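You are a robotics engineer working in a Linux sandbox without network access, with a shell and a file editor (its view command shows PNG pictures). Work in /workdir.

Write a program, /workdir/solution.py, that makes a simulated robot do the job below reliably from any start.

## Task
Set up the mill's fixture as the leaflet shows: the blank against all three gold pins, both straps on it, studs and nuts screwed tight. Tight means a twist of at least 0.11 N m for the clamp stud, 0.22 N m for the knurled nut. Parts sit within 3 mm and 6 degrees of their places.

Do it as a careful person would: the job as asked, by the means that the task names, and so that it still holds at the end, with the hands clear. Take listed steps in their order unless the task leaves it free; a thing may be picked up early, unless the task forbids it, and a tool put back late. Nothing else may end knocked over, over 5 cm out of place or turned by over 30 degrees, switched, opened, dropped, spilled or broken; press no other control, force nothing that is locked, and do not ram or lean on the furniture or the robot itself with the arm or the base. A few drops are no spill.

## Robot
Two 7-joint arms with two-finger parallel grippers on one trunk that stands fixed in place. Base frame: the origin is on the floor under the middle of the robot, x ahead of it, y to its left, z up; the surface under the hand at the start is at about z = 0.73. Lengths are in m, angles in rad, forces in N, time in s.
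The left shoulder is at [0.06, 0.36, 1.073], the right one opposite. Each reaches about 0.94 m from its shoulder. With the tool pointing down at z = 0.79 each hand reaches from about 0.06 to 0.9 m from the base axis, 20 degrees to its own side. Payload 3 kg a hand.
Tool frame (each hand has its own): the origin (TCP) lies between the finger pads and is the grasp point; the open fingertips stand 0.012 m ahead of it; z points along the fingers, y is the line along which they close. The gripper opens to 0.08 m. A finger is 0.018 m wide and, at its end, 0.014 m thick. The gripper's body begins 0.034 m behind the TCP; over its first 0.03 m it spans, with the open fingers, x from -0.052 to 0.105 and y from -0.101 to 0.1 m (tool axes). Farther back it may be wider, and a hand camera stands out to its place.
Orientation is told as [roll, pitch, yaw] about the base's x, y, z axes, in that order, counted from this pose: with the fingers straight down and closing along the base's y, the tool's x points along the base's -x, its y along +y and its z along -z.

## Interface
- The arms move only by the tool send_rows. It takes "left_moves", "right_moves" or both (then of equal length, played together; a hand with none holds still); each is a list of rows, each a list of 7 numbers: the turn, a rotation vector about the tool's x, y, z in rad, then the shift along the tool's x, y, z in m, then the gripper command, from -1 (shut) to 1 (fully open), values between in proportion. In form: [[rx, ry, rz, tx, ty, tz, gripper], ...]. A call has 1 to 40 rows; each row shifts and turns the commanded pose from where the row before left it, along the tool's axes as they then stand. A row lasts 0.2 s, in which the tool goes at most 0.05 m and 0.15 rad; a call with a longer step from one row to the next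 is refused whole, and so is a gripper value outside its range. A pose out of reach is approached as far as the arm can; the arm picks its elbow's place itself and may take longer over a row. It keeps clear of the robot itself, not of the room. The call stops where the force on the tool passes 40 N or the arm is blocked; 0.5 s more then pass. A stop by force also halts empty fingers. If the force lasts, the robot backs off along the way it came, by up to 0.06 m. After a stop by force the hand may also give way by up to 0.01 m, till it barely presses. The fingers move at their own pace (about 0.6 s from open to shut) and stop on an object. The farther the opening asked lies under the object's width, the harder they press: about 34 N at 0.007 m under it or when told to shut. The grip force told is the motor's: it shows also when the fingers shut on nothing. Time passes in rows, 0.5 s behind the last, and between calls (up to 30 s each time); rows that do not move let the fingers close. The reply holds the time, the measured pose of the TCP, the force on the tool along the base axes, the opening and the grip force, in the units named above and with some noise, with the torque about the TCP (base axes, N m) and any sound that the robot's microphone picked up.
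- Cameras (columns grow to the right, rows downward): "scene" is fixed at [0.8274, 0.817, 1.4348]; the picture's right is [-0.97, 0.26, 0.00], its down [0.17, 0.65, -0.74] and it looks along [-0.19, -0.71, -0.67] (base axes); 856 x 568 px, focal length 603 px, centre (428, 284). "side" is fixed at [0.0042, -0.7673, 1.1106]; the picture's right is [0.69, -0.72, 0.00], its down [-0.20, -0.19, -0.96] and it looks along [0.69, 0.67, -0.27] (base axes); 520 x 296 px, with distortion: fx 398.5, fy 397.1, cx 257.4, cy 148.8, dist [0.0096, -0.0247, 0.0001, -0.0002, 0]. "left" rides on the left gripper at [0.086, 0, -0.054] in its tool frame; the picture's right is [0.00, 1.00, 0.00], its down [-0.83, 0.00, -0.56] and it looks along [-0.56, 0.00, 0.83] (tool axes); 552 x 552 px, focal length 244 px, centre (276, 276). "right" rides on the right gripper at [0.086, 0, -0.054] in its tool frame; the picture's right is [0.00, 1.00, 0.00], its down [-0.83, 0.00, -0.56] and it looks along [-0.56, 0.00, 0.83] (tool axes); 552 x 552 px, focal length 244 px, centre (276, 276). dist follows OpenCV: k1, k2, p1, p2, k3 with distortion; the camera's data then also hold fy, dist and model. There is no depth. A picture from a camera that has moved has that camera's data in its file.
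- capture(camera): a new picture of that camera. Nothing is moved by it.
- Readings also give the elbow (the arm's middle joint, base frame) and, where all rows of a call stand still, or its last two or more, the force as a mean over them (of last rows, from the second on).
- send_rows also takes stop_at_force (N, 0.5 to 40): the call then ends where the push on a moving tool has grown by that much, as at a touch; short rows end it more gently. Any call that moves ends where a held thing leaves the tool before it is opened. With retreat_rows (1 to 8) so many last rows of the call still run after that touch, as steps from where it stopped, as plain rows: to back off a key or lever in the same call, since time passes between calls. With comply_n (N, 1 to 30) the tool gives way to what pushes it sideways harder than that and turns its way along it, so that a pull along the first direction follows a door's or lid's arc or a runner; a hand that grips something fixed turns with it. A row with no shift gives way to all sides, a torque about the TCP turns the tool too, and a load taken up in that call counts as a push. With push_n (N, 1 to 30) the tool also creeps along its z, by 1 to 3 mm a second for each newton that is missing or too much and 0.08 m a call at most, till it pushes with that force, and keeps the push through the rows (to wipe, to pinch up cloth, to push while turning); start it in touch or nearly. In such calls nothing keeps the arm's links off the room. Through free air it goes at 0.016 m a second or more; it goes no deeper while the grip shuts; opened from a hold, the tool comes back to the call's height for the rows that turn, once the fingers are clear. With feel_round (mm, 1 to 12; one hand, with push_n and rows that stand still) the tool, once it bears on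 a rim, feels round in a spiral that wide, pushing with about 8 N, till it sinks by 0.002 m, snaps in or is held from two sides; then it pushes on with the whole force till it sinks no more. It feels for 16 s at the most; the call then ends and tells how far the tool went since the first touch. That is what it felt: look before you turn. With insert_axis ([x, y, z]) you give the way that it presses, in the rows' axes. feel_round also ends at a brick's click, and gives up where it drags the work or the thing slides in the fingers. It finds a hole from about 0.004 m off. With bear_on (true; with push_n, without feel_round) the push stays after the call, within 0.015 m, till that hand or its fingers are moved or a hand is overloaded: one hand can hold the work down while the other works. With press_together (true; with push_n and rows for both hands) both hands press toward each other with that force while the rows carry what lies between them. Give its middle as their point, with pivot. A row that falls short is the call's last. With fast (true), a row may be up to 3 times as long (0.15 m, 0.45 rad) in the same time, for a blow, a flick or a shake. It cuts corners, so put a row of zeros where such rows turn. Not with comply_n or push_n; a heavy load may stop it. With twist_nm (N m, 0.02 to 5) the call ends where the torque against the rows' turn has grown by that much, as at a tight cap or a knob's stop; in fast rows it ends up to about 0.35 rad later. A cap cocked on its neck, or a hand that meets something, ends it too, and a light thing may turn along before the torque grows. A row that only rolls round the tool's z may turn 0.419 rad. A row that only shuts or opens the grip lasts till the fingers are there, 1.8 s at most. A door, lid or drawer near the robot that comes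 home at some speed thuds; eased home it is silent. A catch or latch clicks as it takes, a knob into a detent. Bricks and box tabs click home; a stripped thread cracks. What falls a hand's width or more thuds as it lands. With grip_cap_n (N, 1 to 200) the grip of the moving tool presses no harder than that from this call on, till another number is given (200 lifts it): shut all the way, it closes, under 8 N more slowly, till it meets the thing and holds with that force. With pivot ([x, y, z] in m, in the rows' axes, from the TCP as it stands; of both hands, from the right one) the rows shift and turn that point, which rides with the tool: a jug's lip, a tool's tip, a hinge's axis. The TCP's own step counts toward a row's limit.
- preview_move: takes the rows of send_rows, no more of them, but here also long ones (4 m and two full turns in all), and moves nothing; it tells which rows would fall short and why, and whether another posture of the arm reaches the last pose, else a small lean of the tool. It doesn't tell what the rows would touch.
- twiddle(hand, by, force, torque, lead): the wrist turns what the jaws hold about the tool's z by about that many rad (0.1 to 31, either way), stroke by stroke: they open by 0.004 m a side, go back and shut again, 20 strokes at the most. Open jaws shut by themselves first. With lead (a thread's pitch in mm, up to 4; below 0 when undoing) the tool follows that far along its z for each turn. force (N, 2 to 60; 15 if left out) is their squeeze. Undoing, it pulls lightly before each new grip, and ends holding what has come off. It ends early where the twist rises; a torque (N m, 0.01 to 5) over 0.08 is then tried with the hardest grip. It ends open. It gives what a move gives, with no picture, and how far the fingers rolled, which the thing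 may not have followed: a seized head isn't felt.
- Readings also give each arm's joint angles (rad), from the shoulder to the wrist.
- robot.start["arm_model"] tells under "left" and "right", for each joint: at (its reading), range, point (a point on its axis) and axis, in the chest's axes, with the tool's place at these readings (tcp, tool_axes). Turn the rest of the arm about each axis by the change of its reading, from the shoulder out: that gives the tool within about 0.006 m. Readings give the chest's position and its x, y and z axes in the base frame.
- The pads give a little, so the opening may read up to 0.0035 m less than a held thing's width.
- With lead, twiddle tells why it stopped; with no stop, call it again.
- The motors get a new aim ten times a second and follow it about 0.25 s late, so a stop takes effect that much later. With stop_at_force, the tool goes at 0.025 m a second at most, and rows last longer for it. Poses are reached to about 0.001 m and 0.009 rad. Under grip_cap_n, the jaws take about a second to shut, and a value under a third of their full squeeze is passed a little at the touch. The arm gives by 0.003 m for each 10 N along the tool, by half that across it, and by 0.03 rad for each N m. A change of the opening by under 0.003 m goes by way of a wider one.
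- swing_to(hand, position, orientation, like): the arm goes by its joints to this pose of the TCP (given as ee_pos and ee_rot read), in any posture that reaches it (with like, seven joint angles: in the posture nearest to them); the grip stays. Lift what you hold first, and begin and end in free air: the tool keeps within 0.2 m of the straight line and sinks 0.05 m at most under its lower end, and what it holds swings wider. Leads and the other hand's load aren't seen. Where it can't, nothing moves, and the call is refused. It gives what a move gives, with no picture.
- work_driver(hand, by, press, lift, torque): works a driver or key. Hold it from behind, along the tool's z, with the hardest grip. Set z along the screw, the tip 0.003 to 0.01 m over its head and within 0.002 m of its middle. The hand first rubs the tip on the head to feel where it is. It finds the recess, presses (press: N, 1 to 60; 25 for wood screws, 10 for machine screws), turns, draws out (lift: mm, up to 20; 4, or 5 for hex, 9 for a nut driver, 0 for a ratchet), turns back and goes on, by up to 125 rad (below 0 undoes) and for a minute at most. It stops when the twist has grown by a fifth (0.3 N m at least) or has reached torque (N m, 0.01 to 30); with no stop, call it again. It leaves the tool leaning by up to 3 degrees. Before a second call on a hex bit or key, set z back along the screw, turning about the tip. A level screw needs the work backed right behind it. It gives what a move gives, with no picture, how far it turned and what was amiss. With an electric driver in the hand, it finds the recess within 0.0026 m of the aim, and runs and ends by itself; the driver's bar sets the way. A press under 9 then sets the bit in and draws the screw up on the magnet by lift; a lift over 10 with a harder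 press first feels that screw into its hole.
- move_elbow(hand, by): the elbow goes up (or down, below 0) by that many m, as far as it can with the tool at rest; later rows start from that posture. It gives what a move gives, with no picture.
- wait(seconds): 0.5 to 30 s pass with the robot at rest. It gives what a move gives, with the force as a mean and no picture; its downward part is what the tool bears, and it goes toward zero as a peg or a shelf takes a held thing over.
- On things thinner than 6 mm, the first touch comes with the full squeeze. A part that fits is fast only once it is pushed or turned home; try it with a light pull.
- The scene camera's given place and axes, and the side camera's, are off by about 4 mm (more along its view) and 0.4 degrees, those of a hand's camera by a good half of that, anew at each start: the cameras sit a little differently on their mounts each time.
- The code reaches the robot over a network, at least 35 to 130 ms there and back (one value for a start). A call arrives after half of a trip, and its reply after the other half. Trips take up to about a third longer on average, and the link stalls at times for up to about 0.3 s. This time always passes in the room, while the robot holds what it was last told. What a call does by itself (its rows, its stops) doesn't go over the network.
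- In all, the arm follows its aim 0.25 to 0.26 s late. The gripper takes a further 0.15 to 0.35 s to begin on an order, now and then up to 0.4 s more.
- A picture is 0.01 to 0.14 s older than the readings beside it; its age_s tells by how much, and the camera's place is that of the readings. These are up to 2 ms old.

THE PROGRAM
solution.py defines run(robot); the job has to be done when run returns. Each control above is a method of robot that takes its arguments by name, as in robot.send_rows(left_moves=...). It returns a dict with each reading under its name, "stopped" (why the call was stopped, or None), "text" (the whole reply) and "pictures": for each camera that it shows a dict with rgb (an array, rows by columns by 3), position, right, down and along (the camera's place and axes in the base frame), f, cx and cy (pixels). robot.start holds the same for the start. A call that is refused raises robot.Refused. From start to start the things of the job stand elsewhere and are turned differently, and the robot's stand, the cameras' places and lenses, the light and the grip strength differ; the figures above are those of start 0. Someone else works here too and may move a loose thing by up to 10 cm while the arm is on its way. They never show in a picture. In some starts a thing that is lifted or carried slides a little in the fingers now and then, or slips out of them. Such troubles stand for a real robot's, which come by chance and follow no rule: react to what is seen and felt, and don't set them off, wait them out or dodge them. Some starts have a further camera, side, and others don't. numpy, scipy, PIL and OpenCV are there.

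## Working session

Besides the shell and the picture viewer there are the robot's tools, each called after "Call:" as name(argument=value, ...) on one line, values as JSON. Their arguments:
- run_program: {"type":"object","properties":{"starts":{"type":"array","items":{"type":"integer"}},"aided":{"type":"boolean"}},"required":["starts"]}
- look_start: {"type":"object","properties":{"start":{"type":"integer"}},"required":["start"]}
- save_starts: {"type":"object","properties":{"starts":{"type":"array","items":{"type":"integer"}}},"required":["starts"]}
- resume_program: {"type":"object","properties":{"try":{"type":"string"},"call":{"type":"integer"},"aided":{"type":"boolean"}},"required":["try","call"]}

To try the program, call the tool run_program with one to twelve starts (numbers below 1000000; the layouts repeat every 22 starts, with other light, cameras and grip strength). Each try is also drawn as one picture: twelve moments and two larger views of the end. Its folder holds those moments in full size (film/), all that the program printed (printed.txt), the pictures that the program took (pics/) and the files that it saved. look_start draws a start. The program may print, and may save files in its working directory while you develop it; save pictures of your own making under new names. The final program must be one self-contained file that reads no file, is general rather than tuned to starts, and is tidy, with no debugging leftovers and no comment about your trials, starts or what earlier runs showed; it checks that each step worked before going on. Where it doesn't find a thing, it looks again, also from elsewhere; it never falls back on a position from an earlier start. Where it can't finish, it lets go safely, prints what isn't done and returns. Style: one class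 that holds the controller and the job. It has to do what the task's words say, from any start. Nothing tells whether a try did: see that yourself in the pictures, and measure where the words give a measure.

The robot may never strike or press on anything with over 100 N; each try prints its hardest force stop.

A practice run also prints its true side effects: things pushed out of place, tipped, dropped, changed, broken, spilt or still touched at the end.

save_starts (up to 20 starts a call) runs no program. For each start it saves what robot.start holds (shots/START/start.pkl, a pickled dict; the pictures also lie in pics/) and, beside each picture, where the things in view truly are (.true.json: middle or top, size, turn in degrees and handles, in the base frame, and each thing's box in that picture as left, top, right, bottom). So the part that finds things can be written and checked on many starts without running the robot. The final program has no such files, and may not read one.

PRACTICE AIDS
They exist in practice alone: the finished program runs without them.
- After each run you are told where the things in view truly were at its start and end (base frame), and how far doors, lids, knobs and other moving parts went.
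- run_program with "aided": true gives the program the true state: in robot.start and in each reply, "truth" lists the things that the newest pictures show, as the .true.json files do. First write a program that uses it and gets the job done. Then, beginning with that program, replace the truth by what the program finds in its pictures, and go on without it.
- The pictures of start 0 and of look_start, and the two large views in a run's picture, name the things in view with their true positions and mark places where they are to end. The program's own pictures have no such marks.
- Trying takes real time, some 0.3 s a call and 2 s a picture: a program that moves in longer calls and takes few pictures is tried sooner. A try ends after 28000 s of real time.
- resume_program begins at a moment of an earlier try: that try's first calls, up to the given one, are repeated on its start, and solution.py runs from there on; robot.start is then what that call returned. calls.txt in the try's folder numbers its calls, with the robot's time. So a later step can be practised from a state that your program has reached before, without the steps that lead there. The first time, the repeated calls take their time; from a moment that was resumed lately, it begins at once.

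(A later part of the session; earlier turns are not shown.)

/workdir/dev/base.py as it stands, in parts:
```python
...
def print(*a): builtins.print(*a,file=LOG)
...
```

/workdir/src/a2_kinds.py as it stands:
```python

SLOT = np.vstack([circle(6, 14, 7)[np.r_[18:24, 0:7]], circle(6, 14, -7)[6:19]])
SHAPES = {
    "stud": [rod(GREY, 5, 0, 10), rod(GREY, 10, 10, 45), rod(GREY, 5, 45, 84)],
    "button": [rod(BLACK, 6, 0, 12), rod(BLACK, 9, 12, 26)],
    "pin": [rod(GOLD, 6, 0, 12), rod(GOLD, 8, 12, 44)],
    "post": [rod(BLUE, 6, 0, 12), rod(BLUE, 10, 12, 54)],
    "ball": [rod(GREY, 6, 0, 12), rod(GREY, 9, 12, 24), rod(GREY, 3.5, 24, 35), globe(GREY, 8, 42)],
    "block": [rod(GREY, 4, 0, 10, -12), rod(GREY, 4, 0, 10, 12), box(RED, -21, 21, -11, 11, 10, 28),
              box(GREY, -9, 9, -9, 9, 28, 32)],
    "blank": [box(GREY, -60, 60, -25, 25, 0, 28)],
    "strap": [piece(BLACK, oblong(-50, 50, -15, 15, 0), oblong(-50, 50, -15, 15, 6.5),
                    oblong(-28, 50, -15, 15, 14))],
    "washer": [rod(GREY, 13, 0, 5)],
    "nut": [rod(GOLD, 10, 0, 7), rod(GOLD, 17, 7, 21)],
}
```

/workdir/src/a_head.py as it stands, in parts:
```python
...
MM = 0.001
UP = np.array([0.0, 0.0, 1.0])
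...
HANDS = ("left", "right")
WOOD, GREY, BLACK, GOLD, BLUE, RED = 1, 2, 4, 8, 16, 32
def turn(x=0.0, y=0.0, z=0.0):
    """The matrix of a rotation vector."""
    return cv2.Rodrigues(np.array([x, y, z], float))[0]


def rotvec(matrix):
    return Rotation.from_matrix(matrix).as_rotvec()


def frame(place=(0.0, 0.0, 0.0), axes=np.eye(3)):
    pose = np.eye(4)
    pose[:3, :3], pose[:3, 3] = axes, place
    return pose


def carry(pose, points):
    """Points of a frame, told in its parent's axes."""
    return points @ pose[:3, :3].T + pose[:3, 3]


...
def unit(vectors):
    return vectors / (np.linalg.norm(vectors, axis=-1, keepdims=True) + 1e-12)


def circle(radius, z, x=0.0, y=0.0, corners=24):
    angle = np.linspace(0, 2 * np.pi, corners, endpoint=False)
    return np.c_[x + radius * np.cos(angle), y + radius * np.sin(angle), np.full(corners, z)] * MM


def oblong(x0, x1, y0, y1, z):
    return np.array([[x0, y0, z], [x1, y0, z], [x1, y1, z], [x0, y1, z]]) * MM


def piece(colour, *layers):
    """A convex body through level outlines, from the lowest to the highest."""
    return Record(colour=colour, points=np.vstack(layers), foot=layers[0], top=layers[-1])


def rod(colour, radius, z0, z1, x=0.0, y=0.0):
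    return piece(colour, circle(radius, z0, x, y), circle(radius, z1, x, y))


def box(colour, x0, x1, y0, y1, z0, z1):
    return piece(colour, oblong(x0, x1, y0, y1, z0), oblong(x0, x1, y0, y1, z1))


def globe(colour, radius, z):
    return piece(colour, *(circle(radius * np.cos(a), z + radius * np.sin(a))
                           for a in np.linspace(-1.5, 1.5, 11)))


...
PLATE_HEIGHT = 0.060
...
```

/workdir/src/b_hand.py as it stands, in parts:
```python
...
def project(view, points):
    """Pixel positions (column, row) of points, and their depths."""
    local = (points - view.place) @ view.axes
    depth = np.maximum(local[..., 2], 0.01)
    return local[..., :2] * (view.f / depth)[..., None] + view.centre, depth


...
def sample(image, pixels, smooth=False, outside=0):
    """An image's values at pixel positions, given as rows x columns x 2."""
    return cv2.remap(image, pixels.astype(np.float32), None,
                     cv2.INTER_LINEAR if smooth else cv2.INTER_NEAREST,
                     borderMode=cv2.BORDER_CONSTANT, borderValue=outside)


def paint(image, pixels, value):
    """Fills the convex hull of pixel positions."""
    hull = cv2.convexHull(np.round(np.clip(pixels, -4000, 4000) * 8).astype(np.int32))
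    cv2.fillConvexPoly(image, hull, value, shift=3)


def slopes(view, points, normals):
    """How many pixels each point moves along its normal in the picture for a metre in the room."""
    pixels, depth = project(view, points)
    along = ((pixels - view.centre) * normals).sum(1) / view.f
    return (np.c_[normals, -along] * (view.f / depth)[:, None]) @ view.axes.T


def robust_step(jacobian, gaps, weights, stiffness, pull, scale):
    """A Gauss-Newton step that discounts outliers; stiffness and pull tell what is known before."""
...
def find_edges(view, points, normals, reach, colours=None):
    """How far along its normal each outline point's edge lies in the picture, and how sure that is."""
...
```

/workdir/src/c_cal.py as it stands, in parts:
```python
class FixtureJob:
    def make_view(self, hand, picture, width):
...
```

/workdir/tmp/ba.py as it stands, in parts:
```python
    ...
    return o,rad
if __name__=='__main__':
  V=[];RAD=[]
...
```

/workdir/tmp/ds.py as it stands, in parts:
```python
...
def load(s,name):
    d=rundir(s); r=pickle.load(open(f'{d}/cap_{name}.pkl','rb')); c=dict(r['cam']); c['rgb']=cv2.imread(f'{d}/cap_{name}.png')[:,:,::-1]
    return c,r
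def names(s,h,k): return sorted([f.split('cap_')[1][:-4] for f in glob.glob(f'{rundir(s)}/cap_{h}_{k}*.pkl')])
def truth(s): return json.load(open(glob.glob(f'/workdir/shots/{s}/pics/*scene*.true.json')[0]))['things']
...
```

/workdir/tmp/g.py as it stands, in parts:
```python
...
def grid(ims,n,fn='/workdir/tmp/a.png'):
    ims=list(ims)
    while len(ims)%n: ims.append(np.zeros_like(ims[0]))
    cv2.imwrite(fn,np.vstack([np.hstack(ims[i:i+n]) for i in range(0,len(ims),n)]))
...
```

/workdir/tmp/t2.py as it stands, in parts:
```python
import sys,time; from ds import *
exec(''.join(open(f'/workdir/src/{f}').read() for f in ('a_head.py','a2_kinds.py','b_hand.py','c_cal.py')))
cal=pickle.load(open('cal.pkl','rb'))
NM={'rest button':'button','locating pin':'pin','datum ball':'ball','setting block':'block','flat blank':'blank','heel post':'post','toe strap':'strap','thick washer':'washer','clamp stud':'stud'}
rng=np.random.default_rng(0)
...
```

View /workdir/tmp/a.png

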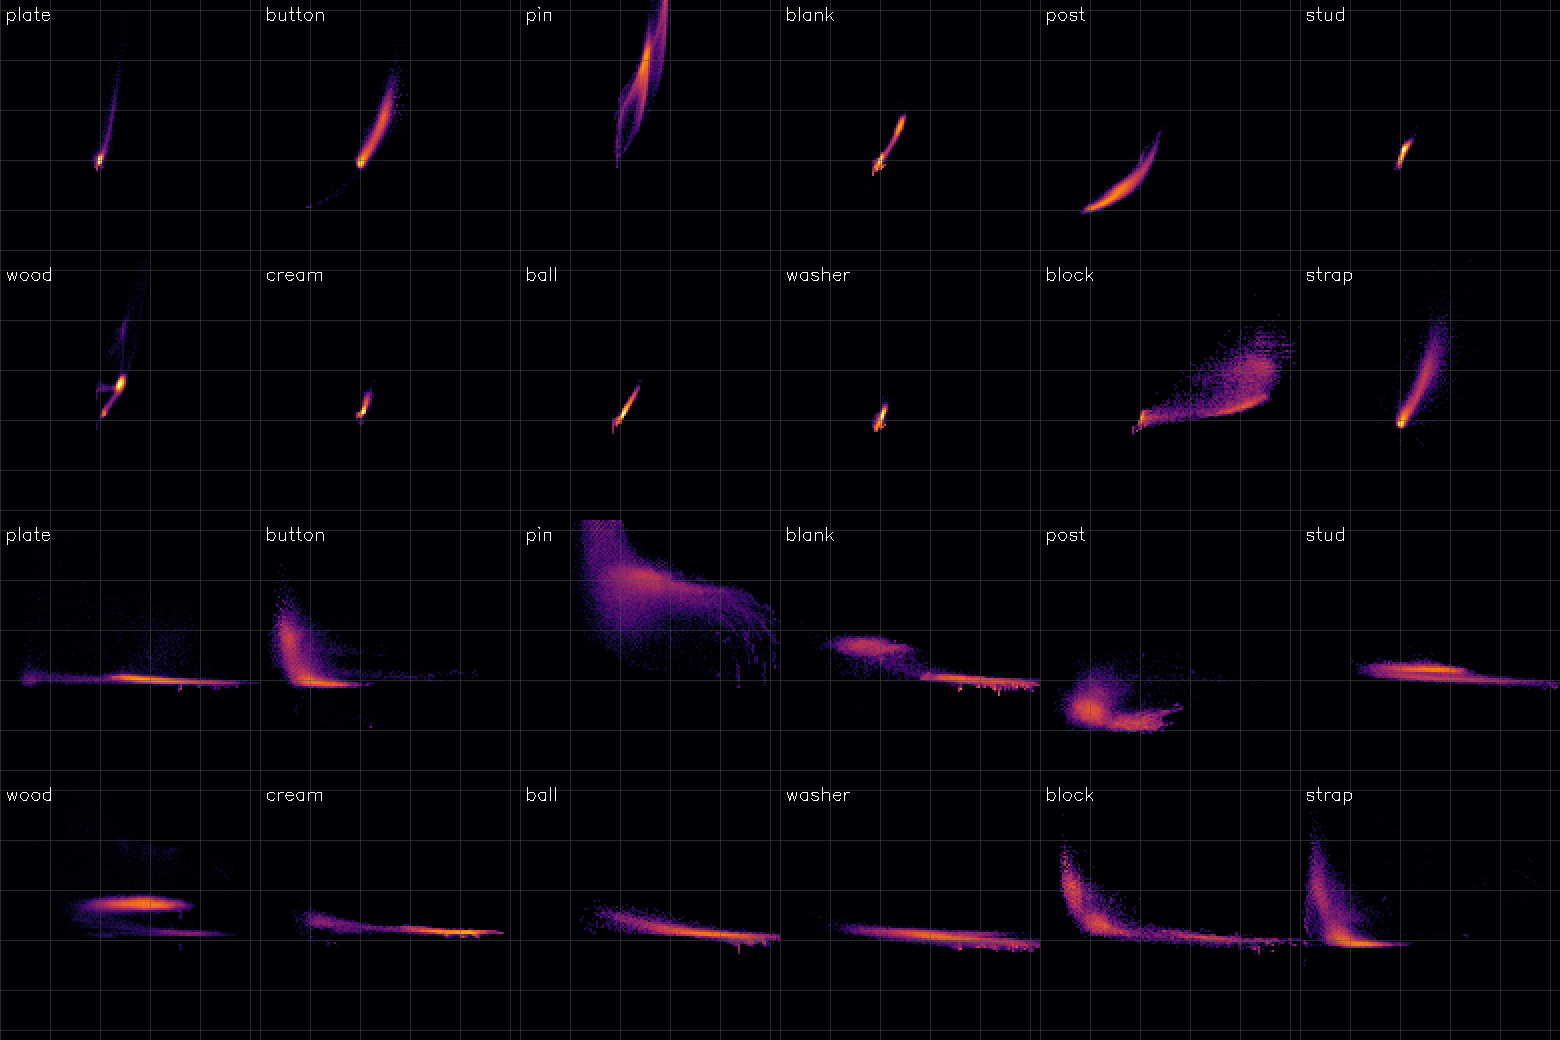

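```bash
cd /workdir/tmp; cat > t4.py <<'E'
import sys,time; from ds import *
exec(''.join(open(f'/workdir/src/{f}').read() for f in ('a_head.py','a2_kinds.py','b_hand.py','c_cal.py')))
cal=pickle.load(open('cal.pkl','rb'))
s=3
j=FixtureJob(); j.mount,j.plate=cal[s]
def V(n):
    c,r=load(s,n); h=r['hand']; return j.make_view(h,c,r['last'][h+'_width'])
def orth(n,z,u0,u1,v0,v1,k=2.5):
    v=V(n); P=frame(j.plate[v.hand][:3,3]); 
    U,W=np.meshgrid(np.arange(u1,u0,-1/k),np.arange(v1,v0,-1/k),indexing='ij')
    im=sample(v.rgb,project(v,carry(P,np.stack([U,W,U*0+z],-1)*MM))[0],True)[:,:,::-1].copy()
    for u in range(-200,200,20):
        y=int((u1-u)*k); cv2.line(im,(0,y),(12,y),(0,255,0)); cv2.putText(im,str(u),(14,y+4),0,.4,(0,255,0))
        for w in range(-600,600,20): cv2.circle(im,(int((v1-w)*k),y),1,(0,0,255))
    for w in range(-600,600,20):
        x=int((v1-w)*k); cv2.line(im,(x,0),(x,12),(0,255,0)); cv2.putText(im,str(w),(x-12,24),0,.4,(0,255,0))
    return im
from g import grid
print(j.plate['left'][:3,3])
grid([orth('left_s4',-40,-130,90,150,470),orth('right_s4',-48,10-60,170,-480,-160),orth('right_s5',0,-110,110,-160,160),orth('left_s0',-42,-130,90,-160,160),orth('left_c4',-42,-110,110,-160,160),orth('left_c1',-42,-110,110,-160,160)],2)
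E
python t4.py
```

```text
[0.66535621 0.03047468 0.79025379]
```

View /workdir/tmp/a.png

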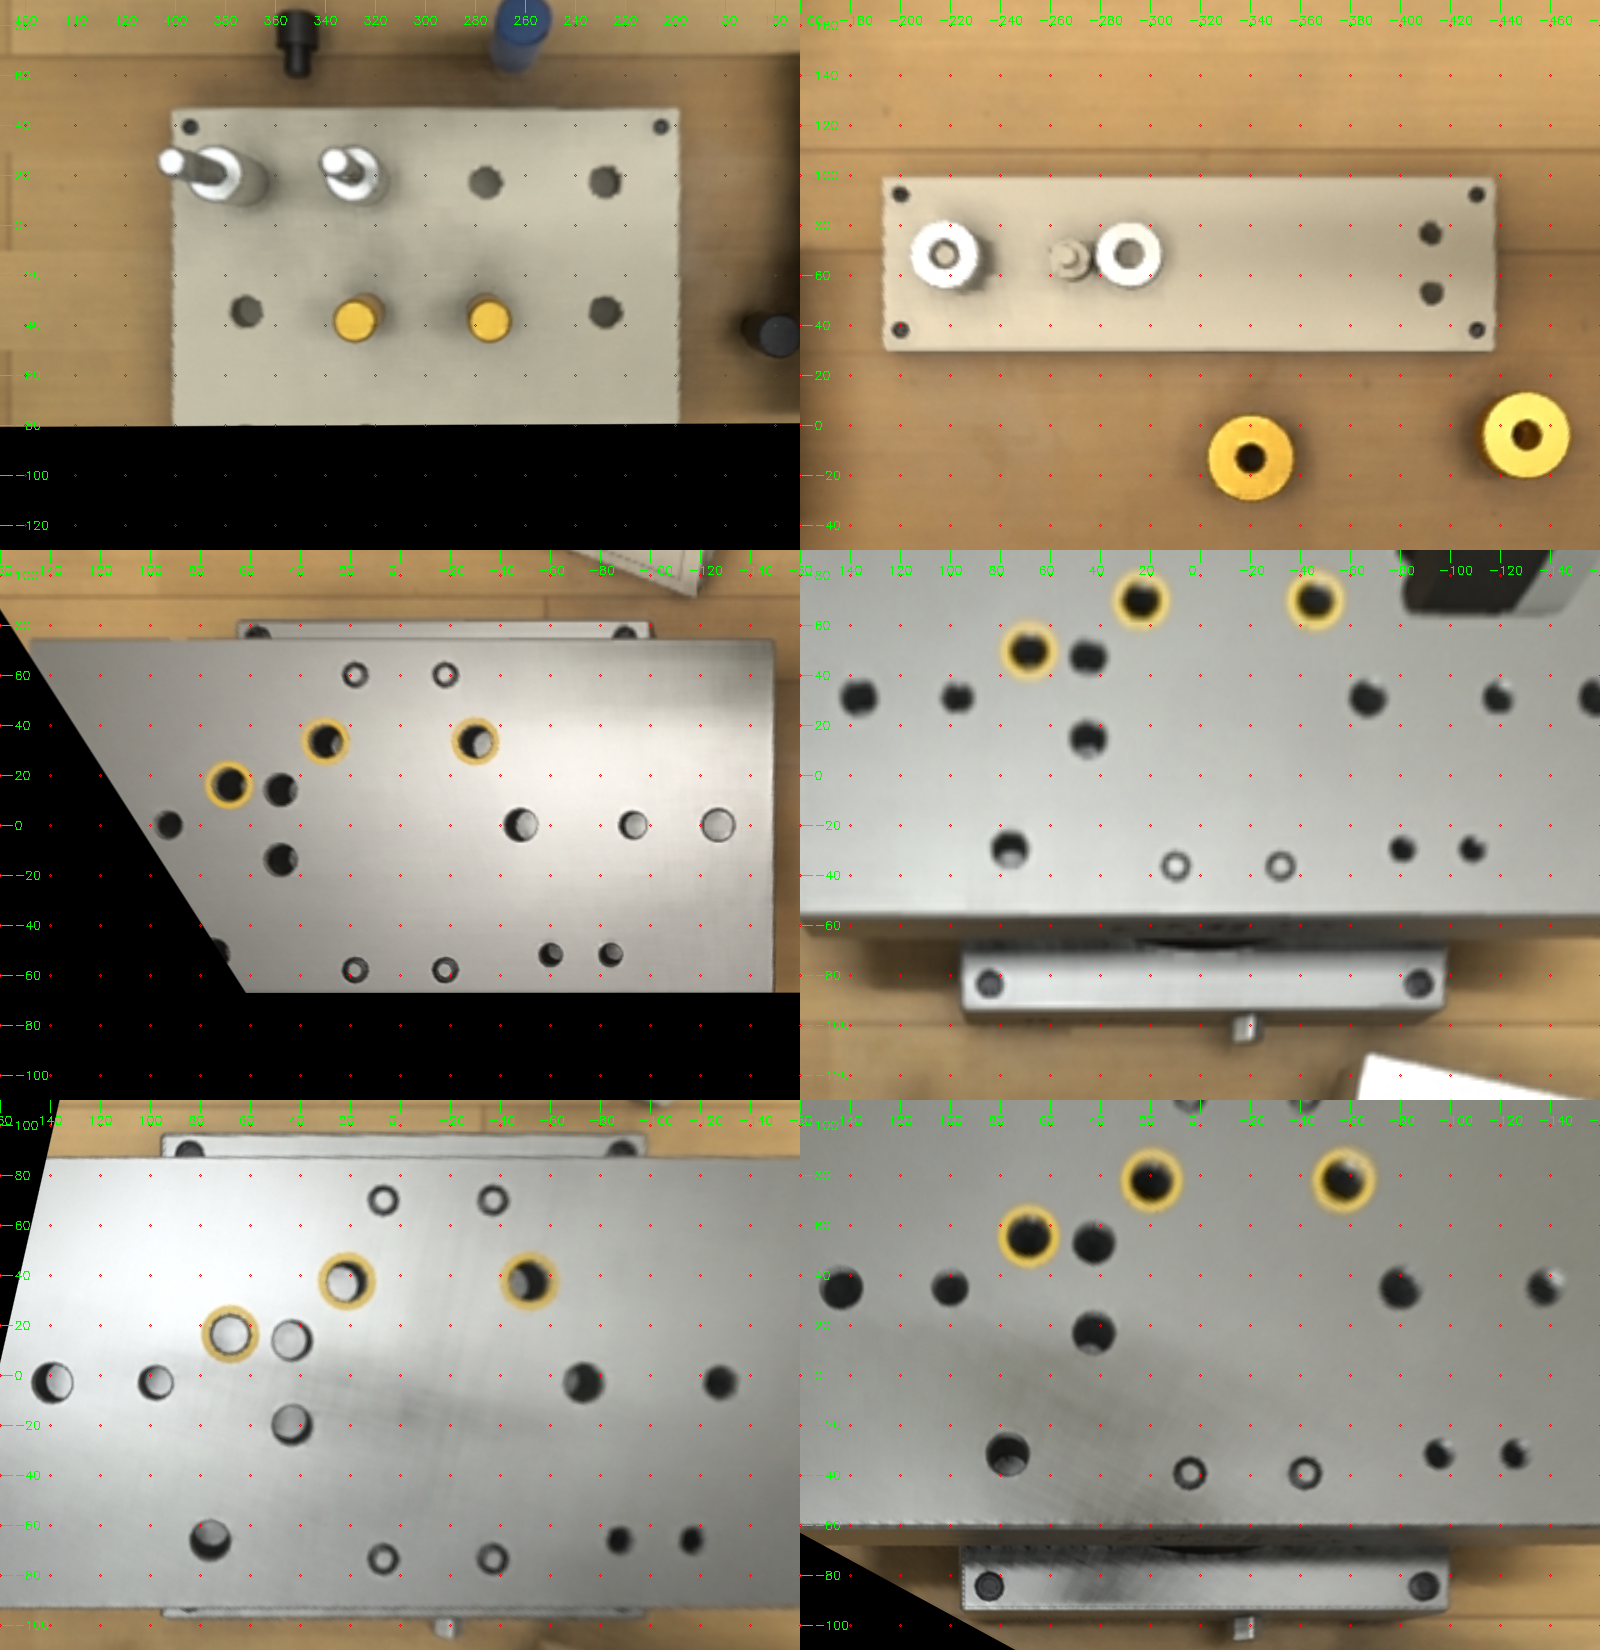

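```bash
cd /workdir/src; cat > a2_kinds.py <<'E'
FIXTURE = [box(GREY, -96, 96, -96, 96, -60, -39), box(GREY, -108, -96, -26, -10, -60, -42),
           box(GREY, -75, 75, -150, 150, -24, 0)]

UPRIGHT, INVERTED, LYING = turn(), turn(x=np.pi), turn(y=np.pi / 2)
SIDEWAYS = [turn(x=np.pi / 2), turn(x=-np.pi / 2)]


def kind(colour, pieces, rests, count, folds=0, holes=()):
    """A sort of part: rests are the ways it can lie, folds its symmetry about z (0: round)."""
    points = np.vstack([body.points for body in pieces])
    return Record(colour=colour, pieces=pieces, rests=rests, count=count, folds=folds, holes=holes,
                  points=points, middle=(points.max(0) + points.min(0)) / 2)


PEG_RESTS = [UPRIGHT, LYING, INVERTED]
SLOT = np.vstack([circle(6, 14, 7)[np.r_[18:24, 0:7]], circle(6, 14, -7)[6:19]])
KINDS = {
    "wide tray": kind(GREY, [box(GREY, -82, 82, -102, 102, 0, 20)], [UPRIGHT], 1, 2),
    "narrow tray": kind(GREY, [box(GREY, -34.5, 34.5, -122.5, 122.5, 0, 12)], [UPRIGHT], 1, 2),
    "blank": kind(GREY, [box(GREY, -60, 60, -25, 25, 0, 28)], [UPRIGHT, SIDEWAYS[0]], 1, 2),
    "strap": kind(BLACK, [piece(BLACK, oblong(-50, 50, -15, 15, 0), oblong(-50, 50, -15, 15, 6.5),
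                                oblong(-28, 50, -15, 15, 14))], [UPRIGHT, INVERTED, *SIDEWAYS], 2, 1, [SLOT]),
    "block": kind(RED, [rod(GREY, 4, 0, 10, -12), rod(GREY, 4, 0, 10, 12), box(RED, -21, 21, -11, 11, 10, 28),
                        box(GREY, -9, 9, -9, 9, 28, 32)], [UPRIGHT, SIDEWAYS[0], LYING, INVERTED], 1, 2),
    "nut": kind(GOLD, [rod(GOLD, 10, 0, 7), rod(GOLD, 17, 7, 21)], PEG_RESTS, 2, holes=[circle(5.8, 21)]),
    "post": kind(BLUE, [rod(BLUE, 6, 0, 12), rod(BLUE, 10, 12, 54)], PEG_RESTS, 2),
    "pin": kind(GOLD, [rod(GOLD, 6, 0, 12), rod(GOLD, 8, 12, 44)], PEG_RESTS, 3),
    "button": kind(BLACK, [rod(BLACK, 6, 0, 12), rod(BLACK, 9, 12, 26)], PEG_RESTS, 3),
    "stud": kind(GREY, [rod(GREY, 5, 0, 10), rod(GREY, 10, 10, 45), rod(GREY, 5, 45, 84)], [UPRIGHT, LYING], 2),
    "ball": kind(GREY, [rod(GREY, 6, 0, 12), rod(GREY, 9, 12, 24), rod(GREY, 3.5, 24, 35), globe(GREY, 8, 42)],
                 [UPRIGHT, LYING], 1),
    "washer": kind(GREY, [rod(GREY, 13, 0, 5)], [UPRIGHT], 2, holes=[circle(6, 5)]),
}
CELL = 2.5 * MM
AREA = (0.32, 1.04, -0.70, 0.74)
E
cat >> b_hand.py <<'E'


def edge_field(rgb):
    """At each pixel the direction of the edge, as a doubled angle, weighted by how clear it is."""
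    image = np.sqrt(cv2.GaussianBlur(rgb.astype(np.float32), (0, 0), 0.7) + 10)
    dx, dy = cv2.Sobel(image, -1, 1, 0), cv2.Sobel(image, -1, 0, 1)
    xx, yy, xy = (np.einsum("ijk,ijk->ij", a, b) for a, b in ((dx, dx), (dy, dy), (dx, dy)))
    field = np.dstack([xx - yy, 2 * xy]) / (xx + yy + 5)[..., None]
    return np.round(cv2.GaussianBlur(field, (0, 0), 0.7) * 127).astype(np.int8)


def trace(view, loop, spacing):
    """Evenly spaced points on a convex loop, their pixels, and their outward normals in the picture."""
    loop = np.vstack([loop, loop[:1]])
    pixels = project(view, loop)[0]
    sides = pixels[1:] - pixels[:-1]
    lengths = np.hypot(*sides.T) + 1e-6
    ends = np.cumsum(lengths)
    count = int(min(max(ends[-1] / spacing, 8), 90))
    at = (np.arange(count) + 0.5) * (ends[-1] / count)
    side = np.searchsorted(ends, at)
    back = ((ends[side] - at) / lengths[side])[:, None]
    normals = sides[:, ::-1] / lengths[:, None] * [1, -1]
    normals *= np.sign((normals * pixels[1:] * lengths[:, None]).sum())
    return Record(points=loop[side + 1] + (loop[side] - loop[side + 1]) * back,
                  pixels=pixels[side + 1] - sides[side] * back, normals=normals[side],
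                  fence=normals, limits=(normals * pixels[1:]).sum(1))


def outline(view, shape, pose, spacing=3):
    """The edges that a part shows to a camera: points, normals, colours within and weights."""
    eye = (view.place - pose[:3, 3]) @ pose[:3, :3]
    hulls = []
    for body in shape.pieces:
        points = carry(pose, body.points)
        order = cv2.convexHull(project(view, points)[0].astype(np.float32), returnPoints=False)
        hulls.append(trace(view, points[order[:, 0]], spacing))
    rows = []
    for body, hull in zip(shape.pieces, hulls):
        loops = [(hull, 1, 1.0)]
        above = eye[2] > body.top[0, 2]
        if len(body.points) < 100 and (above or eye[2] < body.foot[0, 2]):
            loops.append((trace(view, carry(pose, body.top if above else body.foot), spacing), 0, 0.4))
        if above and body is shape.pieces[-1]:
            loops += [(trace(view, carry(pose, hole), spacing), -1, 0.8) for hole in shape.holes]
        for loop, sense, weight in loops:
            weights = np.full(len(loop.points), weight)
            for other, around in zip(shape.pieces, hulls):
                if other is not body:
                    within = (loop.pixels @ around.fence.T - around.limits).max(1) < 0.7
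                    in_front = (eye[2] > other.foot[0, 2] if other.foot[0, 2] > body.foot[0, 2]
                                else eye[2] < other.top[0, 2])
                    weights[within] *= 0 if in_front else 0.4 if other.colour == body.colour else 1
            rows.append(np.c_[loop.points, loop.normals * (sense or 1),
                              np.full(len(weights), body.colour * abs(sense)), weights])
    rows = np.vstack(rows)
    rows = rows[rows[:, 6] > 0]
    return rows[:, :3], rows[:, 3:5], rows[:, 5].astype(np.uint8), rows[:, 6]


def colour_spots(shape, axes):
    """Points on the upper side of a part turned by axes, which show its colour from all around."""
    spots = []
    for body in shape.pieces:
        if body.colour == shape.colour:
            points = body.points @ axes.T
            middle = (points.max(0) + points.min(0)) / 2
            upper = points[points[:, 2] > middle[2] + 0.4 * (points[:, 2].max() - middle[2])]
            upper = middle + (upper[::-(-len(upper) // 7)] - middle) * [0.7, 0.7, 0.9]
            spots += [upper, middle + (upper - middle) * [0.75, 0.75, 1]]
    return np.vstack(spots)


def settled(shape, pose):
    """The pose with a small lean taken out, or None if the part leans clearly."""
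    axes = pose[:3, :3]
    if shape.folds:
        nearest = axes[:, np.abs(axes[2]).argmax()]
        lean, limit = np.cross(nearest * np.sign(nearest[2]), UP), 0.055
    elif abs(axes[2, 2]) > 0.7:
        lean, limit = np.cross(axes[:, 2] * np.sign(axes[2, 2]), UP), 0.13
    else:
        lean, limit = np.cross(axes[:, 2], unit(axes[:, 2] * [1, 1, 0])), 0.13
    if np.linalg.norm(lean) > limit:
        return None
    axes = turn(*lean) @ axes
    return frame(carry(pose, shape.middle) - axes @ shape.middle, axes)
E
cat > d_see.py <<'E'

    def balance(self, hand, views):
        """Learns the camera's colour cast from the plate and its exposure from the wood."""
        spots = carry(self.plate[hand], np.mgrid[-65:66:10, -140:141:10, 0:1].reshape(3, -1).T * MM)
        greys = []
        for view in views:
            pixels = project(view, spots)[0][None]
            greys.append(sample(view.rgb, pixels)[sample(view.cover, pixels, outside=255) == 0])
        greys = np.vstack(greys) + 1.0
        greys = greys[greys.max(1) < 245]
        cast = np.median(greys / greys[:, 1:2], axis=0)
        rgb = np.vstack([view.rgb[::6, ::6][view.cover[::6, ::6] == 0] for view in views]) / cast + 3
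        yellow = np.log(rgb[:, 1] / rgb[:, 2])
        self.gains[hand] = 140 / np.median(rgb[(yellow > 0.3) & (yellow < 0.42), 1]) / cast

    def label(self, view):
        """Sorts the pixels by colour, and notes the height of what is known to hide the table."""
        rgb = cv2.GaussianBlur(view.rgb.astype(np.float32), (0, 0), 0.7)
        r, g, b = cv2.split(rgb * self.gains[view.hand].astype(np.float32) + 3)
        red, yellow = np.log(r / g), np.log(g / b)
        plain = (np.abs(red) < 0.14) & (yellow > -0.12) & (yellow < 0.22)
        tests = {WOOD: (yellow > 0.24) & (yellow < 0.5) & (red < 0.32) & (g > 40),
                 GREY: plain & (g > 58),
                 BLACK: (plain & (g < 88)) | ((g < 50) & (red < 0.45) & (red > -0.1)),
                 GOLD: (yellow > 0.52) & (red < 0.55) & (g > 48),
                 BLUE: red + yellow < -0.2,
                 RED: red - 0.3 * yellow > 0.45}
        view.labels = sum(test * np.uint8(colour) for colour, test in tests.items())
        view.field = edge_field(view.rgb)
        for body in FIXTURE:
            self.hide(view, self.plate[view.hand], body)

    def hide(self, view, pose, body):
        for face in (carry(pose, body.foot), carry(pose, body.top)):
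            pixels, depth = project(view, face)
            if depth.min() > 0.02:
                layer = np.zeros_like(view.cover)
                paint(layer, pixels, int(max(face[:, 2].min() - self.table, 0) / MM))
                np.maximum(view.cover, layer, out=view.cover)

    def in_sight(self, view, points, pixels):
        return sample(view.cover, pixels, outside=255) <= np.clip((points[..., 2] - self.table) / MM + 3, 3, 250)

    def best_views(self, views, pose, shape, count):
        """The nearest views that show the part."""
        spots = pose[:3, 3] + colour_spots(shape, pose[:3, :3])
        ranked = []
        for view in views:
            pixels, depth = project(view, spots[None])
            share = self.in_sight(view, spots[None], pixels).mean()
            if share > 0.4 and depth.min() > 0.04:
                ranked.append((np.linalg.norm(spots[0] - view.place) / share, len(ranked), view))
        return [view for _, _, view in sorted(ranked)[:count]]

    def edge_match(self, views, shape, pose, shifts=np.zeros((1, 3))):
        """How well the part's outline lies on edges in the pictures, for each shift of its pose."""
        total = seen = 0
        for view in views:
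            points, normals, _, weights = outline(view, shape, pose, 3 if len(shifts) == 1 else 5)
            points = points + shifts[:, None]
            pixels = project(view, points)[0]
            weights = weights * self.in_sight(view, points, pixels) / weights.sum()
            doubled = np.c_[normals[:, 0] ** 2 - normals[:, 1] ** 2, 2 * normals.prod(1)] / 127
            total = total + (np.einsum("ijk,jk->ij", sample(view.field, pixels), doubled) * weights).sum(1)
            seen = seen + weights.sum(1)
        return total / np.maximum(seen, 0.3)

    def match(self, views, shape, pose):
        """How well a part in this pose explains the pictures, from 0 to about 0.8."""
        spots = (pose[:3, 3] + colour_spots(shape, pose[:3, :3]))[None]
        hits = seen = 0
        for view in views:
            pixels = project(view, spots)[0]
            shown = self.in_sight(view, spots, pixels)
            hits += (shown & (sample(view.labels, pixels) & shape.colour > 0)).sum()
            seen += shown.sum()
        return self.edge_match(views, shape, pose)[0] * min(1.25 * hits / seen, 1) if seen else 0.0

    def fit(self, views, shape, pose, spread, reaches=(5, 3, 2, 1.5)):
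        """Moves a pose onto the edges; spread tells how far it may be off, along and about x, y, z."""
        stiffness, pull = np.diag(np.asarray(spread, float) ** -2), np.zeros(6)
        for reach in reaches:
            middle, rows = carry(pose, shape.middle), []
            for view in views:
                points, normals, colours, weights = outline(view, shape, pose)
                gaps, sure = find_edges(view, points, normals, reach, colours)
                weights = weights * sure * self.in_sight(view, points[None], project(view, points[None])[0])[0]
                slope = slopes(view, points, normals)
                rows.append(np.c_[slope, np.cross(points - middle, slope), gaps, weights * 8 / len(points)])
            rows = np.vstack(rows)
            step = robust_step(rows[:, :6], rows[:, 6], rows[:, 7], stiffness, pull, max(0.8, reach / 4))
            axes = turn(*step[3:]) @ pose[:3, :3]
            pose, pull = frame(middle + step[:3] - axes @ shape.middle, axes), pull - step
        return pose

    def fit_resting(self, views, shape, pose, reaches=(5, 3, 2)):
        """Fits a part that lies level or leans on something; tells the match and the pose."""
        free = self.fit(views, shape, pose, (0.01, 0.01, 0.006, 0.4, 0.4, 0.4), reaches)
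        free = self.fit(views, shape, free, (0.01, 0.01, 0.006, 0.4, 0.4, 0.4), (2, 1.5))
        level = settled(shape, free)
        clear_lean = level is None
        level = self.fit(views, shape, pose if clear_lean else level, (0.01, 0.01, 0.003, 1e-4, 1e-4, 0.4),
                         reaches if clear_lean else (1.5,))
        fits = [(self.match(views, shape, level), level)]
        if clear_lean:
            fits.append((self.match(views, shape, free) - 0.01, free))
        return max(fits, key=lambda fit: fit[0])

    def level_image(self, view, image, z, area, outside=0):
        """A picture as it falls on the level z, over an area's cells (rows along x)."""
        corner = np.array([area[0], area[2], z]) - view.place
        lens = np.array([[view.f, 0, view.centre[0]], [0, view.f, view.centre[1]], [0, 0, 1]])
        warp = lens @ view.axes.T @ np.c_[[0, CELL, 0], [CELL, 0, 0], corner]
        size = (round((area[3] - area[2]) / CELL), round((area[1] - area[0]) / CELL))
        return cv2.warpPerspective(image, warp, size, flags=cv2.INTER_NEAREST | cv2.WARP_INVERSE_MAP,
                                   borderValue=outside)

    def colour_shares(self, views, z, area):
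        """For each colour and cell, the percentage of near views that see the colour at height z."""
        x, y = np.arange(area[0], area[1] - CELL / 2, CELL), np.arange(area[2], area[3] - CELL / 2, CELL)
        seen = np.zeros((len(x), len(y)), np.uint8)
        hits = {colour: seen.copy() for colour in (WOOD, GREY, BLACK, GOLD, BLUE, RED)}
        for view in views:
            dx, dy = (x - view.place[0]).astype(np.float32)[:, None], (y - view.place[1]).astype(np.float32)
            shown = self.level_image(view, view.cover, z, area, 255) <= min((z - self.table) / MM + 3, 250)
            shown &= dx ** 2 + dy ** 2 < (1.45 * (view.place[2] - z)) ** 2
            shown &= (dx * np.float32(view.axes[0, 2]) + dy * np.float32(view.axes[1, 2])
                      > (view.place[2] - z) * view.axes[2, 2])
            labels = self.level_image(view, view.labels, z, area) * shown
            seen += shown
            for colour, count in hits.items():
                count += (labels & colour) > 0
        return {colour: cv2.divide(count, seen, scale=100) for colour, count in hits.items()}, seen

    def cells(self, points, area):
        """The (column, row) of points in an area's grid."""
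        return (points[..., 1::-1] - [area[2], area[0]]) / CELL

    def supports(self, name, area, size):
        """The heights at which a part may rest, each with the cells where that holds."""
        table = np.ones(size, np.uint8)
        levels = [(self.table, table)]
        tops = [("base", self.fixture, FIXTURE[0]), ("plate", self.fixture, FIXTURE[2])]
        tops += [(part.name, part.pose, part.shape.pieces[0]) for part in self.parts
                 if part.name in ("wide tray", "narrow tray", "blank", "strap") and part.pose is not None]
        for what, pose, body in tops:
            face, cells = carry(pose, body.top), np.zeros(size, np.uint8)
            paint(cells, self.cells(face, area), 1)
            if what != "plate":
                table &= 1 - cv2.erode(cells, np.ones((3, 3), np.uint8))
            if "tray" not in name and cells.any():
                steps = [0]
                if what == "wide tray" and name in ("stud", "pin", "button", "post", "ball"):
                    steps.insert(0, -11)
                if what == "narrow tray" and name == "washer":
                    steps.append(8)
                levels += [(face[0, 2] + step * MM, cells) for step in steps]
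        return levels

    def candidates(self, name, views, area, rest, shares):
        """Rough poses of a part that lies in the given way, as (edge match, pose), best first."""
        shape, found = KINDS[name], []
        size = (round((area[1] - area[0]) / CELL), round((area[3] - area[2]) / CELL))
        turned = shape.points @ rest.T
        if "tray" in name:
            yaws = [rotvec(self.fixture[:3, :3])[2]]
        elif not shape.folds and abs(rest[2, 2]) > 0.5:
            yaws = [0.0]
        else:
            span = np.pi if shape.folds == 2 and (abs(rest[2, 2]) > 0.5 or name == "blank") else 2 * np.pi
            yaws = np.arange(0, span, min(0.35, 0.011 / np.ptp(turned, axis=0)[:2].max()))
        for z, cells in self.supports(name, area, size):
            for yaw in yaws:
                axes = turn(z=yaw) @ rest
                offset = -(axes @ shape.middle) * [1, 1, 0] + UP * (z - turned[:, 2].min())
                spots, total = offset + colour_spots(shape, axes), np.zeros(size, np.uint16)
                for spot in spots:
                    i, j = np.round(spot[:2] / CELL).astype(int) + 48
                    total += shares(round(spot[2] / 0.004))[shape.colour][i:i + size[0], j:j + size[1]]
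                rows, columns = np.nonzero((total > 62 * len(spots)) & (cells > 0))
                places = offset + np.c_[area[0] + rows * CELL, area[2] + columns * CELL, 0 * rows]
                tiles = rows // 24 * 1000 + columns // 24
                for tile in np.unique(tiles):
                    group = np.flatnonzero(tiles == tile)
                    pose = frame(places[group].mean(0), axes)
                    near = self.best_views(views, pose, shape, 3)
                    if near:
                        scores = self.edge_match(near, shape, pose, places[group] - pose[:3, 3])
                        scores *= np.minimum(total[rows[group], columns[group]] / (85 * len(spots)), 1)
                        for _ in range(2):
                            best = places[group[scores.argmax()]]
                            found.append((scores.max(), frame(best, axes)))
                            scores[np.linalg.norm(places[group] - best, axis=1) < 0.012] = 0
        return sorted((hit for hit in found if hit[0] > 0.1), key=lambda hit: -hit[0])

    @staticmethod
    def overlap(shape, pose, other_shape, other_pose):
        """Whether either part's middle lies inside the other."""
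        def inside(point, shape, pose):
            local = (point - pose[:3, 3]) @ pose[:3, :3]
            return (np.abs(local - shape.middle) < np.ptp(shape.points, axis=0) / 2 + MM).all()
        return (inside(carry(pose, shape.middle), other_shape, other_pose)
                or inside(carry(other_pose, other_shape.middle), shape, pose))

    def search(self, missing, views, area=AREA):
        """Looks for the missing parts in the pictures and notes the pose of each one found."""
        cache = {}

        def shares(step):
            if step not in cache:
                colours = self.colour_shares(views, step * 0.004, area)[0]
                cache[step] = {colour: np.pad(share, 48) for colour, share in colours.items() if colour != WOOD}
            return cache[step]

        def taken(shape, pose):
            return any(part.pose is not None and "tray" not in part.name
                       and self.overlap(shape, pose, part.shape, part.pose) for part in self.parts)

        for name, shape in KINDS.items():
            wanted, hits = [part for part in missing if part.name == name], []
            if not wanted:
                continue
            for rest in shape.rests:
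                tried = []
                for _, pose in self.candidates(name, views, area, rest, shares):
                    again = [other for other in tried if self.overlap(shape, pose, shape, other)]
                    if len(again) >= 3 or taken(shape, pose):
                        continue
                    tried.append(pose)
                    near = self.best_views(views, pose, shape, 4)
                    if near:
                        hits.append(self.fit_resting(near, shape, pose))
                    if len(tried) >= 3 * len(wanted) + 3:
                        break
                hits.sort(key=lambda hit: -hit[0])
                chosen = []
                for score, pose in hits:
                    if score > LIKELY and not taken(shape, pose) and not any(
                            self.overlap(shape, pose, shape, other) for _, other in chosen):
                        chosen.append((score, pose))
                if len(chosen) >= len(wanted) and chosen[len(wanted) - 1][0] > SURE:
                    break
            self.debug[name] = [round(float(s), 2) for s, _ in chosen]
            for part, (score, pose) in zip(wanted, chosen):
                part.pose, part.score = pose, score
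                if "tray" in name:
                    for view in views:
                        self.hide(view, pose, shape.pieces[0])
E
cat >> a2_kinds.py <<'E'
LIKELY, SURE = 0.25, 0.55
E
cat > /workdir/tmp/t5.py <<'E'
import sys,time; from ds import *
open('/workdir/tmp/_m.py','w').write(''.join(open(f'/workdir/src/{f}').read() for f in ('a_head.py','a2_kinds.py','b_hand.py','c_cal.py','d_see.py')))
from _m import *
cv2.setNumThreads(1)
np.set_printoptions(suppress=True,precision=1,linewidth=200)
cal=pickle.load(open('cal.pkl','rb'))
NM={'rest button':'button','locating pin':'pin','datum ball':'ball','setting block':'block','flat blank':'blank','heel post':'post','toe strap':'strap','thick washer':'washer','clamp stud':'stud'}
def setup(s,kinds='sc'):
    j=FixtureJob(); j.mount,j.plate=cal[s]; j.gains={}; j.debug={}
    j.plate={h:frame(P[:3,3],turn(z=rotvec(P[:3,:3])[2])) for h,P in j.plate.items()}
    j.fixture=frame((j.plate['left'][:3,3]+j.plate['right'][:3,3])/2,j.plate['left'][:3,:3]); j.table=j.fixture[2,3]-PLATE_HEIGHT
    j.views=[]
    for h in HANDS:
        V=[j.make_view(h,c,r['last'][h+'_width']) for k in kinds for n in names(s,h,k) for c,r in [load(s,n)]]
        j.balance(h,V)
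        for v in V: j.label(v)
        j.views+=V
    j.parts=[Record(name=n,shape=k,pose=None,score=0) for n,k in KINDS.items() for _ in range(k.count)]
    return j
def report(j,s):
    out=[];used=set()
    for t in truth(s):
        k=NM[t['name']]; c=[p for p in j.parts if p.name==k and p.pose is not None]
        if not c: out.append(f'MISSING {k}'); continue
        p=min(c,key=lambda p:np.linalg.norm(carry(p.pose,p.shape.middle)-t['centre'])); e=(carry(p.pose,p.shape.middle)-t['centre'])*1000
        tilt=np.degrees(np.arccos(np.clip(p.pose[2,2],-1,1))); dy=0
        if p.shape.folds and t['tilt']<30: 
            per=360/p.shape.folds; dy=(np.degrees(np.arctan2(p.pose[1,0],p.pose[0,0]))-t['yaw']+per/2)%per-per/2
        if np.abs(e).max()>2.5 or abs(tilt-t['tilt'])>3 or abs(dy)>3: out.append(f"{k} e{e} tilt {tilt:.0f}/{t['tilt']} dyaw {dy:.0f} s{p.score:.2f}")
    return out
if __name__=='__main__':
  for s in map(int,sys.argv[1:]):
    t=time.time(); j=setup(s); t1=time.time(); j.search(j.parts,j.views)
    print(s,'%.1f %.1f'%(t1-t,time.time()-t1),' '.join(f"{k[:5]}{str(v[:KINDS[k].count]).replace('0.','').replace(' ','')}{'/%.2f'%v[KINDS[k].count] if len(v)>KINDS[k].count else ''}" for k,v in j.debug.items()))
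    for l in report(j,s): print('     ',l)
    pickle.dump([(p.name,p.pose,p.score) for p in j.parts],open(f'found{s}.pkl','wb'))
E
cd /workdir/tmp; export OMP_NUM_THREADS=1 OPENBLAS_NUM_THREADS=1; python -m cProfile -s tottime t5.py 0 | head -40
```

```text
0 0.7 122.6 wide [73]/0.30 narro[88]/0.38 blank[73]/0.45 strap[83,81]/0.56 block[65]/0.28 nut[76,73] post[82,72] pin[78,71,41]/0.40 butto[82,77,74]/0.30 stud[59,46]/0.40 ball[47]/0.28 washe[58,55]/0.47
      pin e[120.  -27.2  19. ] tilt 0/90 dyaw 0 s0.78
      pin e[-0.  -0.2 -3. ] tilt 0/0 dyaw 0 s0.78
      washer e[ 0.7 -0.   2.6] tilt 0/0 dyaw 0 s0.58
         41684624 function calls (41669897 primitive calls) in 123.807 seconds

   Ordered by: internal time

   ncalls  tottime  percall  cumtime  percall filename:lineno(function)
   842158   31.056    0.000   31.056    0.000 _m.py:137(project)
    17539   16.282    0.001   96.746    0.006 _m.py:424(edge_match)
   241125    9.334    0.000   16.411    0.000 _m.py:208(trace)
    50251    7.720    0.000    7.720    0.000 {built-in method numpy._core._multiarray_umath.c_einsum}
   531542    6.720    0.000    6.720    0.000 {remap}
    53459    6.246    0.000   34.784    0.001 _m.py:226(outline)
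   474107    5.744    0.000   13.147    0.000 _m.py:410(in_sight)
   300901    5.265    0.000    7.401    0.000 _index_tricks_impl.py:344(__getitem__)
  1923513    4.517    0.000    4.517    0.000 {method 'reduce' of 'numpy.ufunc' objects}
       16    2.810    0.176  118.200    7.387 _m.py:529(candidates)
   764940    2.300    0.000    2.300    0.000 {method 'astype' of 'numpy.ndarray' objects}
   481208    1.423    0.000    1.423    0.000 _methods.py:98(_clip)
   120435    1.240    0.000    1.240    0.000 {convexHull}
   440653    1.184    0.000    3.149    0.000 _methods.py:117(_mean)
    17500    1.111    0.000   15.163    0.001 _m.py:413(best_views)
   314982    1.084    0.000    2.135    0.000 shape_base.py:220(vstack)
   248693    1.046    0.000    1.046    0.000 _m.py:37(carry)
     1344    0.910    0.001    0.910    0.001 {warpPerspective}
    19292    0.874    0.000    1.463    0.000 _m.py:257(colour_spots)
   440653    0.721    0.000    0.849    0.000 _methods.py:75(_count_reduce_items)
  1017703    0.718    0.000    4.110    0.000 fromnumeric.py:51(_wrapfunc)
  2193407    0.695    0.000    0.695    0.000 {built-in method numpy.array}
   482299    0.653    0.000    1.066    0.000 numeric.py:324(full)
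   196646    0.647    0.000    1.317    0.000 _linalg.py:2623(norm)
  3690403    0.633    0.000    0.633    0.000 {method 'append' of 'list' objects}
   314982    0.625    0.000    0.927    0.000 shape_base.py:80(atleast_2d)
   241125    0.590    0.000    0.590    0.000 {method 'cumsum' of 'numpy.ndarray' objects}
    18988    0.586    0.000    0.586    0.000 {method 'nonzero' of 'numpy.ndarray' objects}
   474648    0.586    0.000    2.640    0.000 fromnumeric.py:2241(clip)
  3676593    0.572    0.000    0.573    0.000 {built-in method builtins.isinstance}
   531542    0.483    0.000    9.256    0.000 _m.py:150(sample)
```

```bash
cd /workdir/tmp; export OMP_NUM_THREADS=1 OPENBLAS_NUM_THREADS=1; cat > t6.py <<'E'
from t5 import *
from g import grid
PAL={WOOD:(60,90,120),GREY:(220,220,220),BLACK:(60,0,60),GOLD:(0,230,255),BLUE:(255,80,0),RED:(0,0,255)}
def show(v):
    im=np.zeros_like(v.rgb); im[:]=(0,160,0)
    for k,c in PAL.items(): im[(v.labels&k)>0]=c
    im[(v.labels&(GREY|BLACK))==(GREY|BLACK)]=(140,110,140)
    im[v.cover==255]//=2
    return im[::-1,::-1]
if __name__=='__main__':
    j=setup(0); j6=setup(6)
    ims=[show(j.views[0]),show(j.views[4]),show(j6.views[12+1])]
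    im=j.views[0].rgb[:,:,::-1].copy(); im[j.views[0].cover==255]//=2
    f=j.views[4].field.astype(float); 
    ims+=[im[::-1,::-1],cv2.cvtColor((np.hypot(f[...,0],f[...,1])*2).astype(np.uint8),8)[::-1,::-1],j6.views[13].rgb[::-1,::-1,::-1]]
    grid(ims,3)
    ims=[]
    for z in (.734,.746,.758,.774):
        sh,seen=j.colour_shares(j.views,z,AREA)
        im=sum(sh[k][...,None]/100*np.array(c) for k,c in PAL.items()).clip(0,255).astype(np.uint8); im[seen==0]=(0,100,0)
        ims.append(cv2.resize(im[::-1,::-1],None,fx=1.5,fy=1.5,interpolation=0))
    grid(ims,2,'b.png')
E
python t6.py
```

```text
(no output)
```

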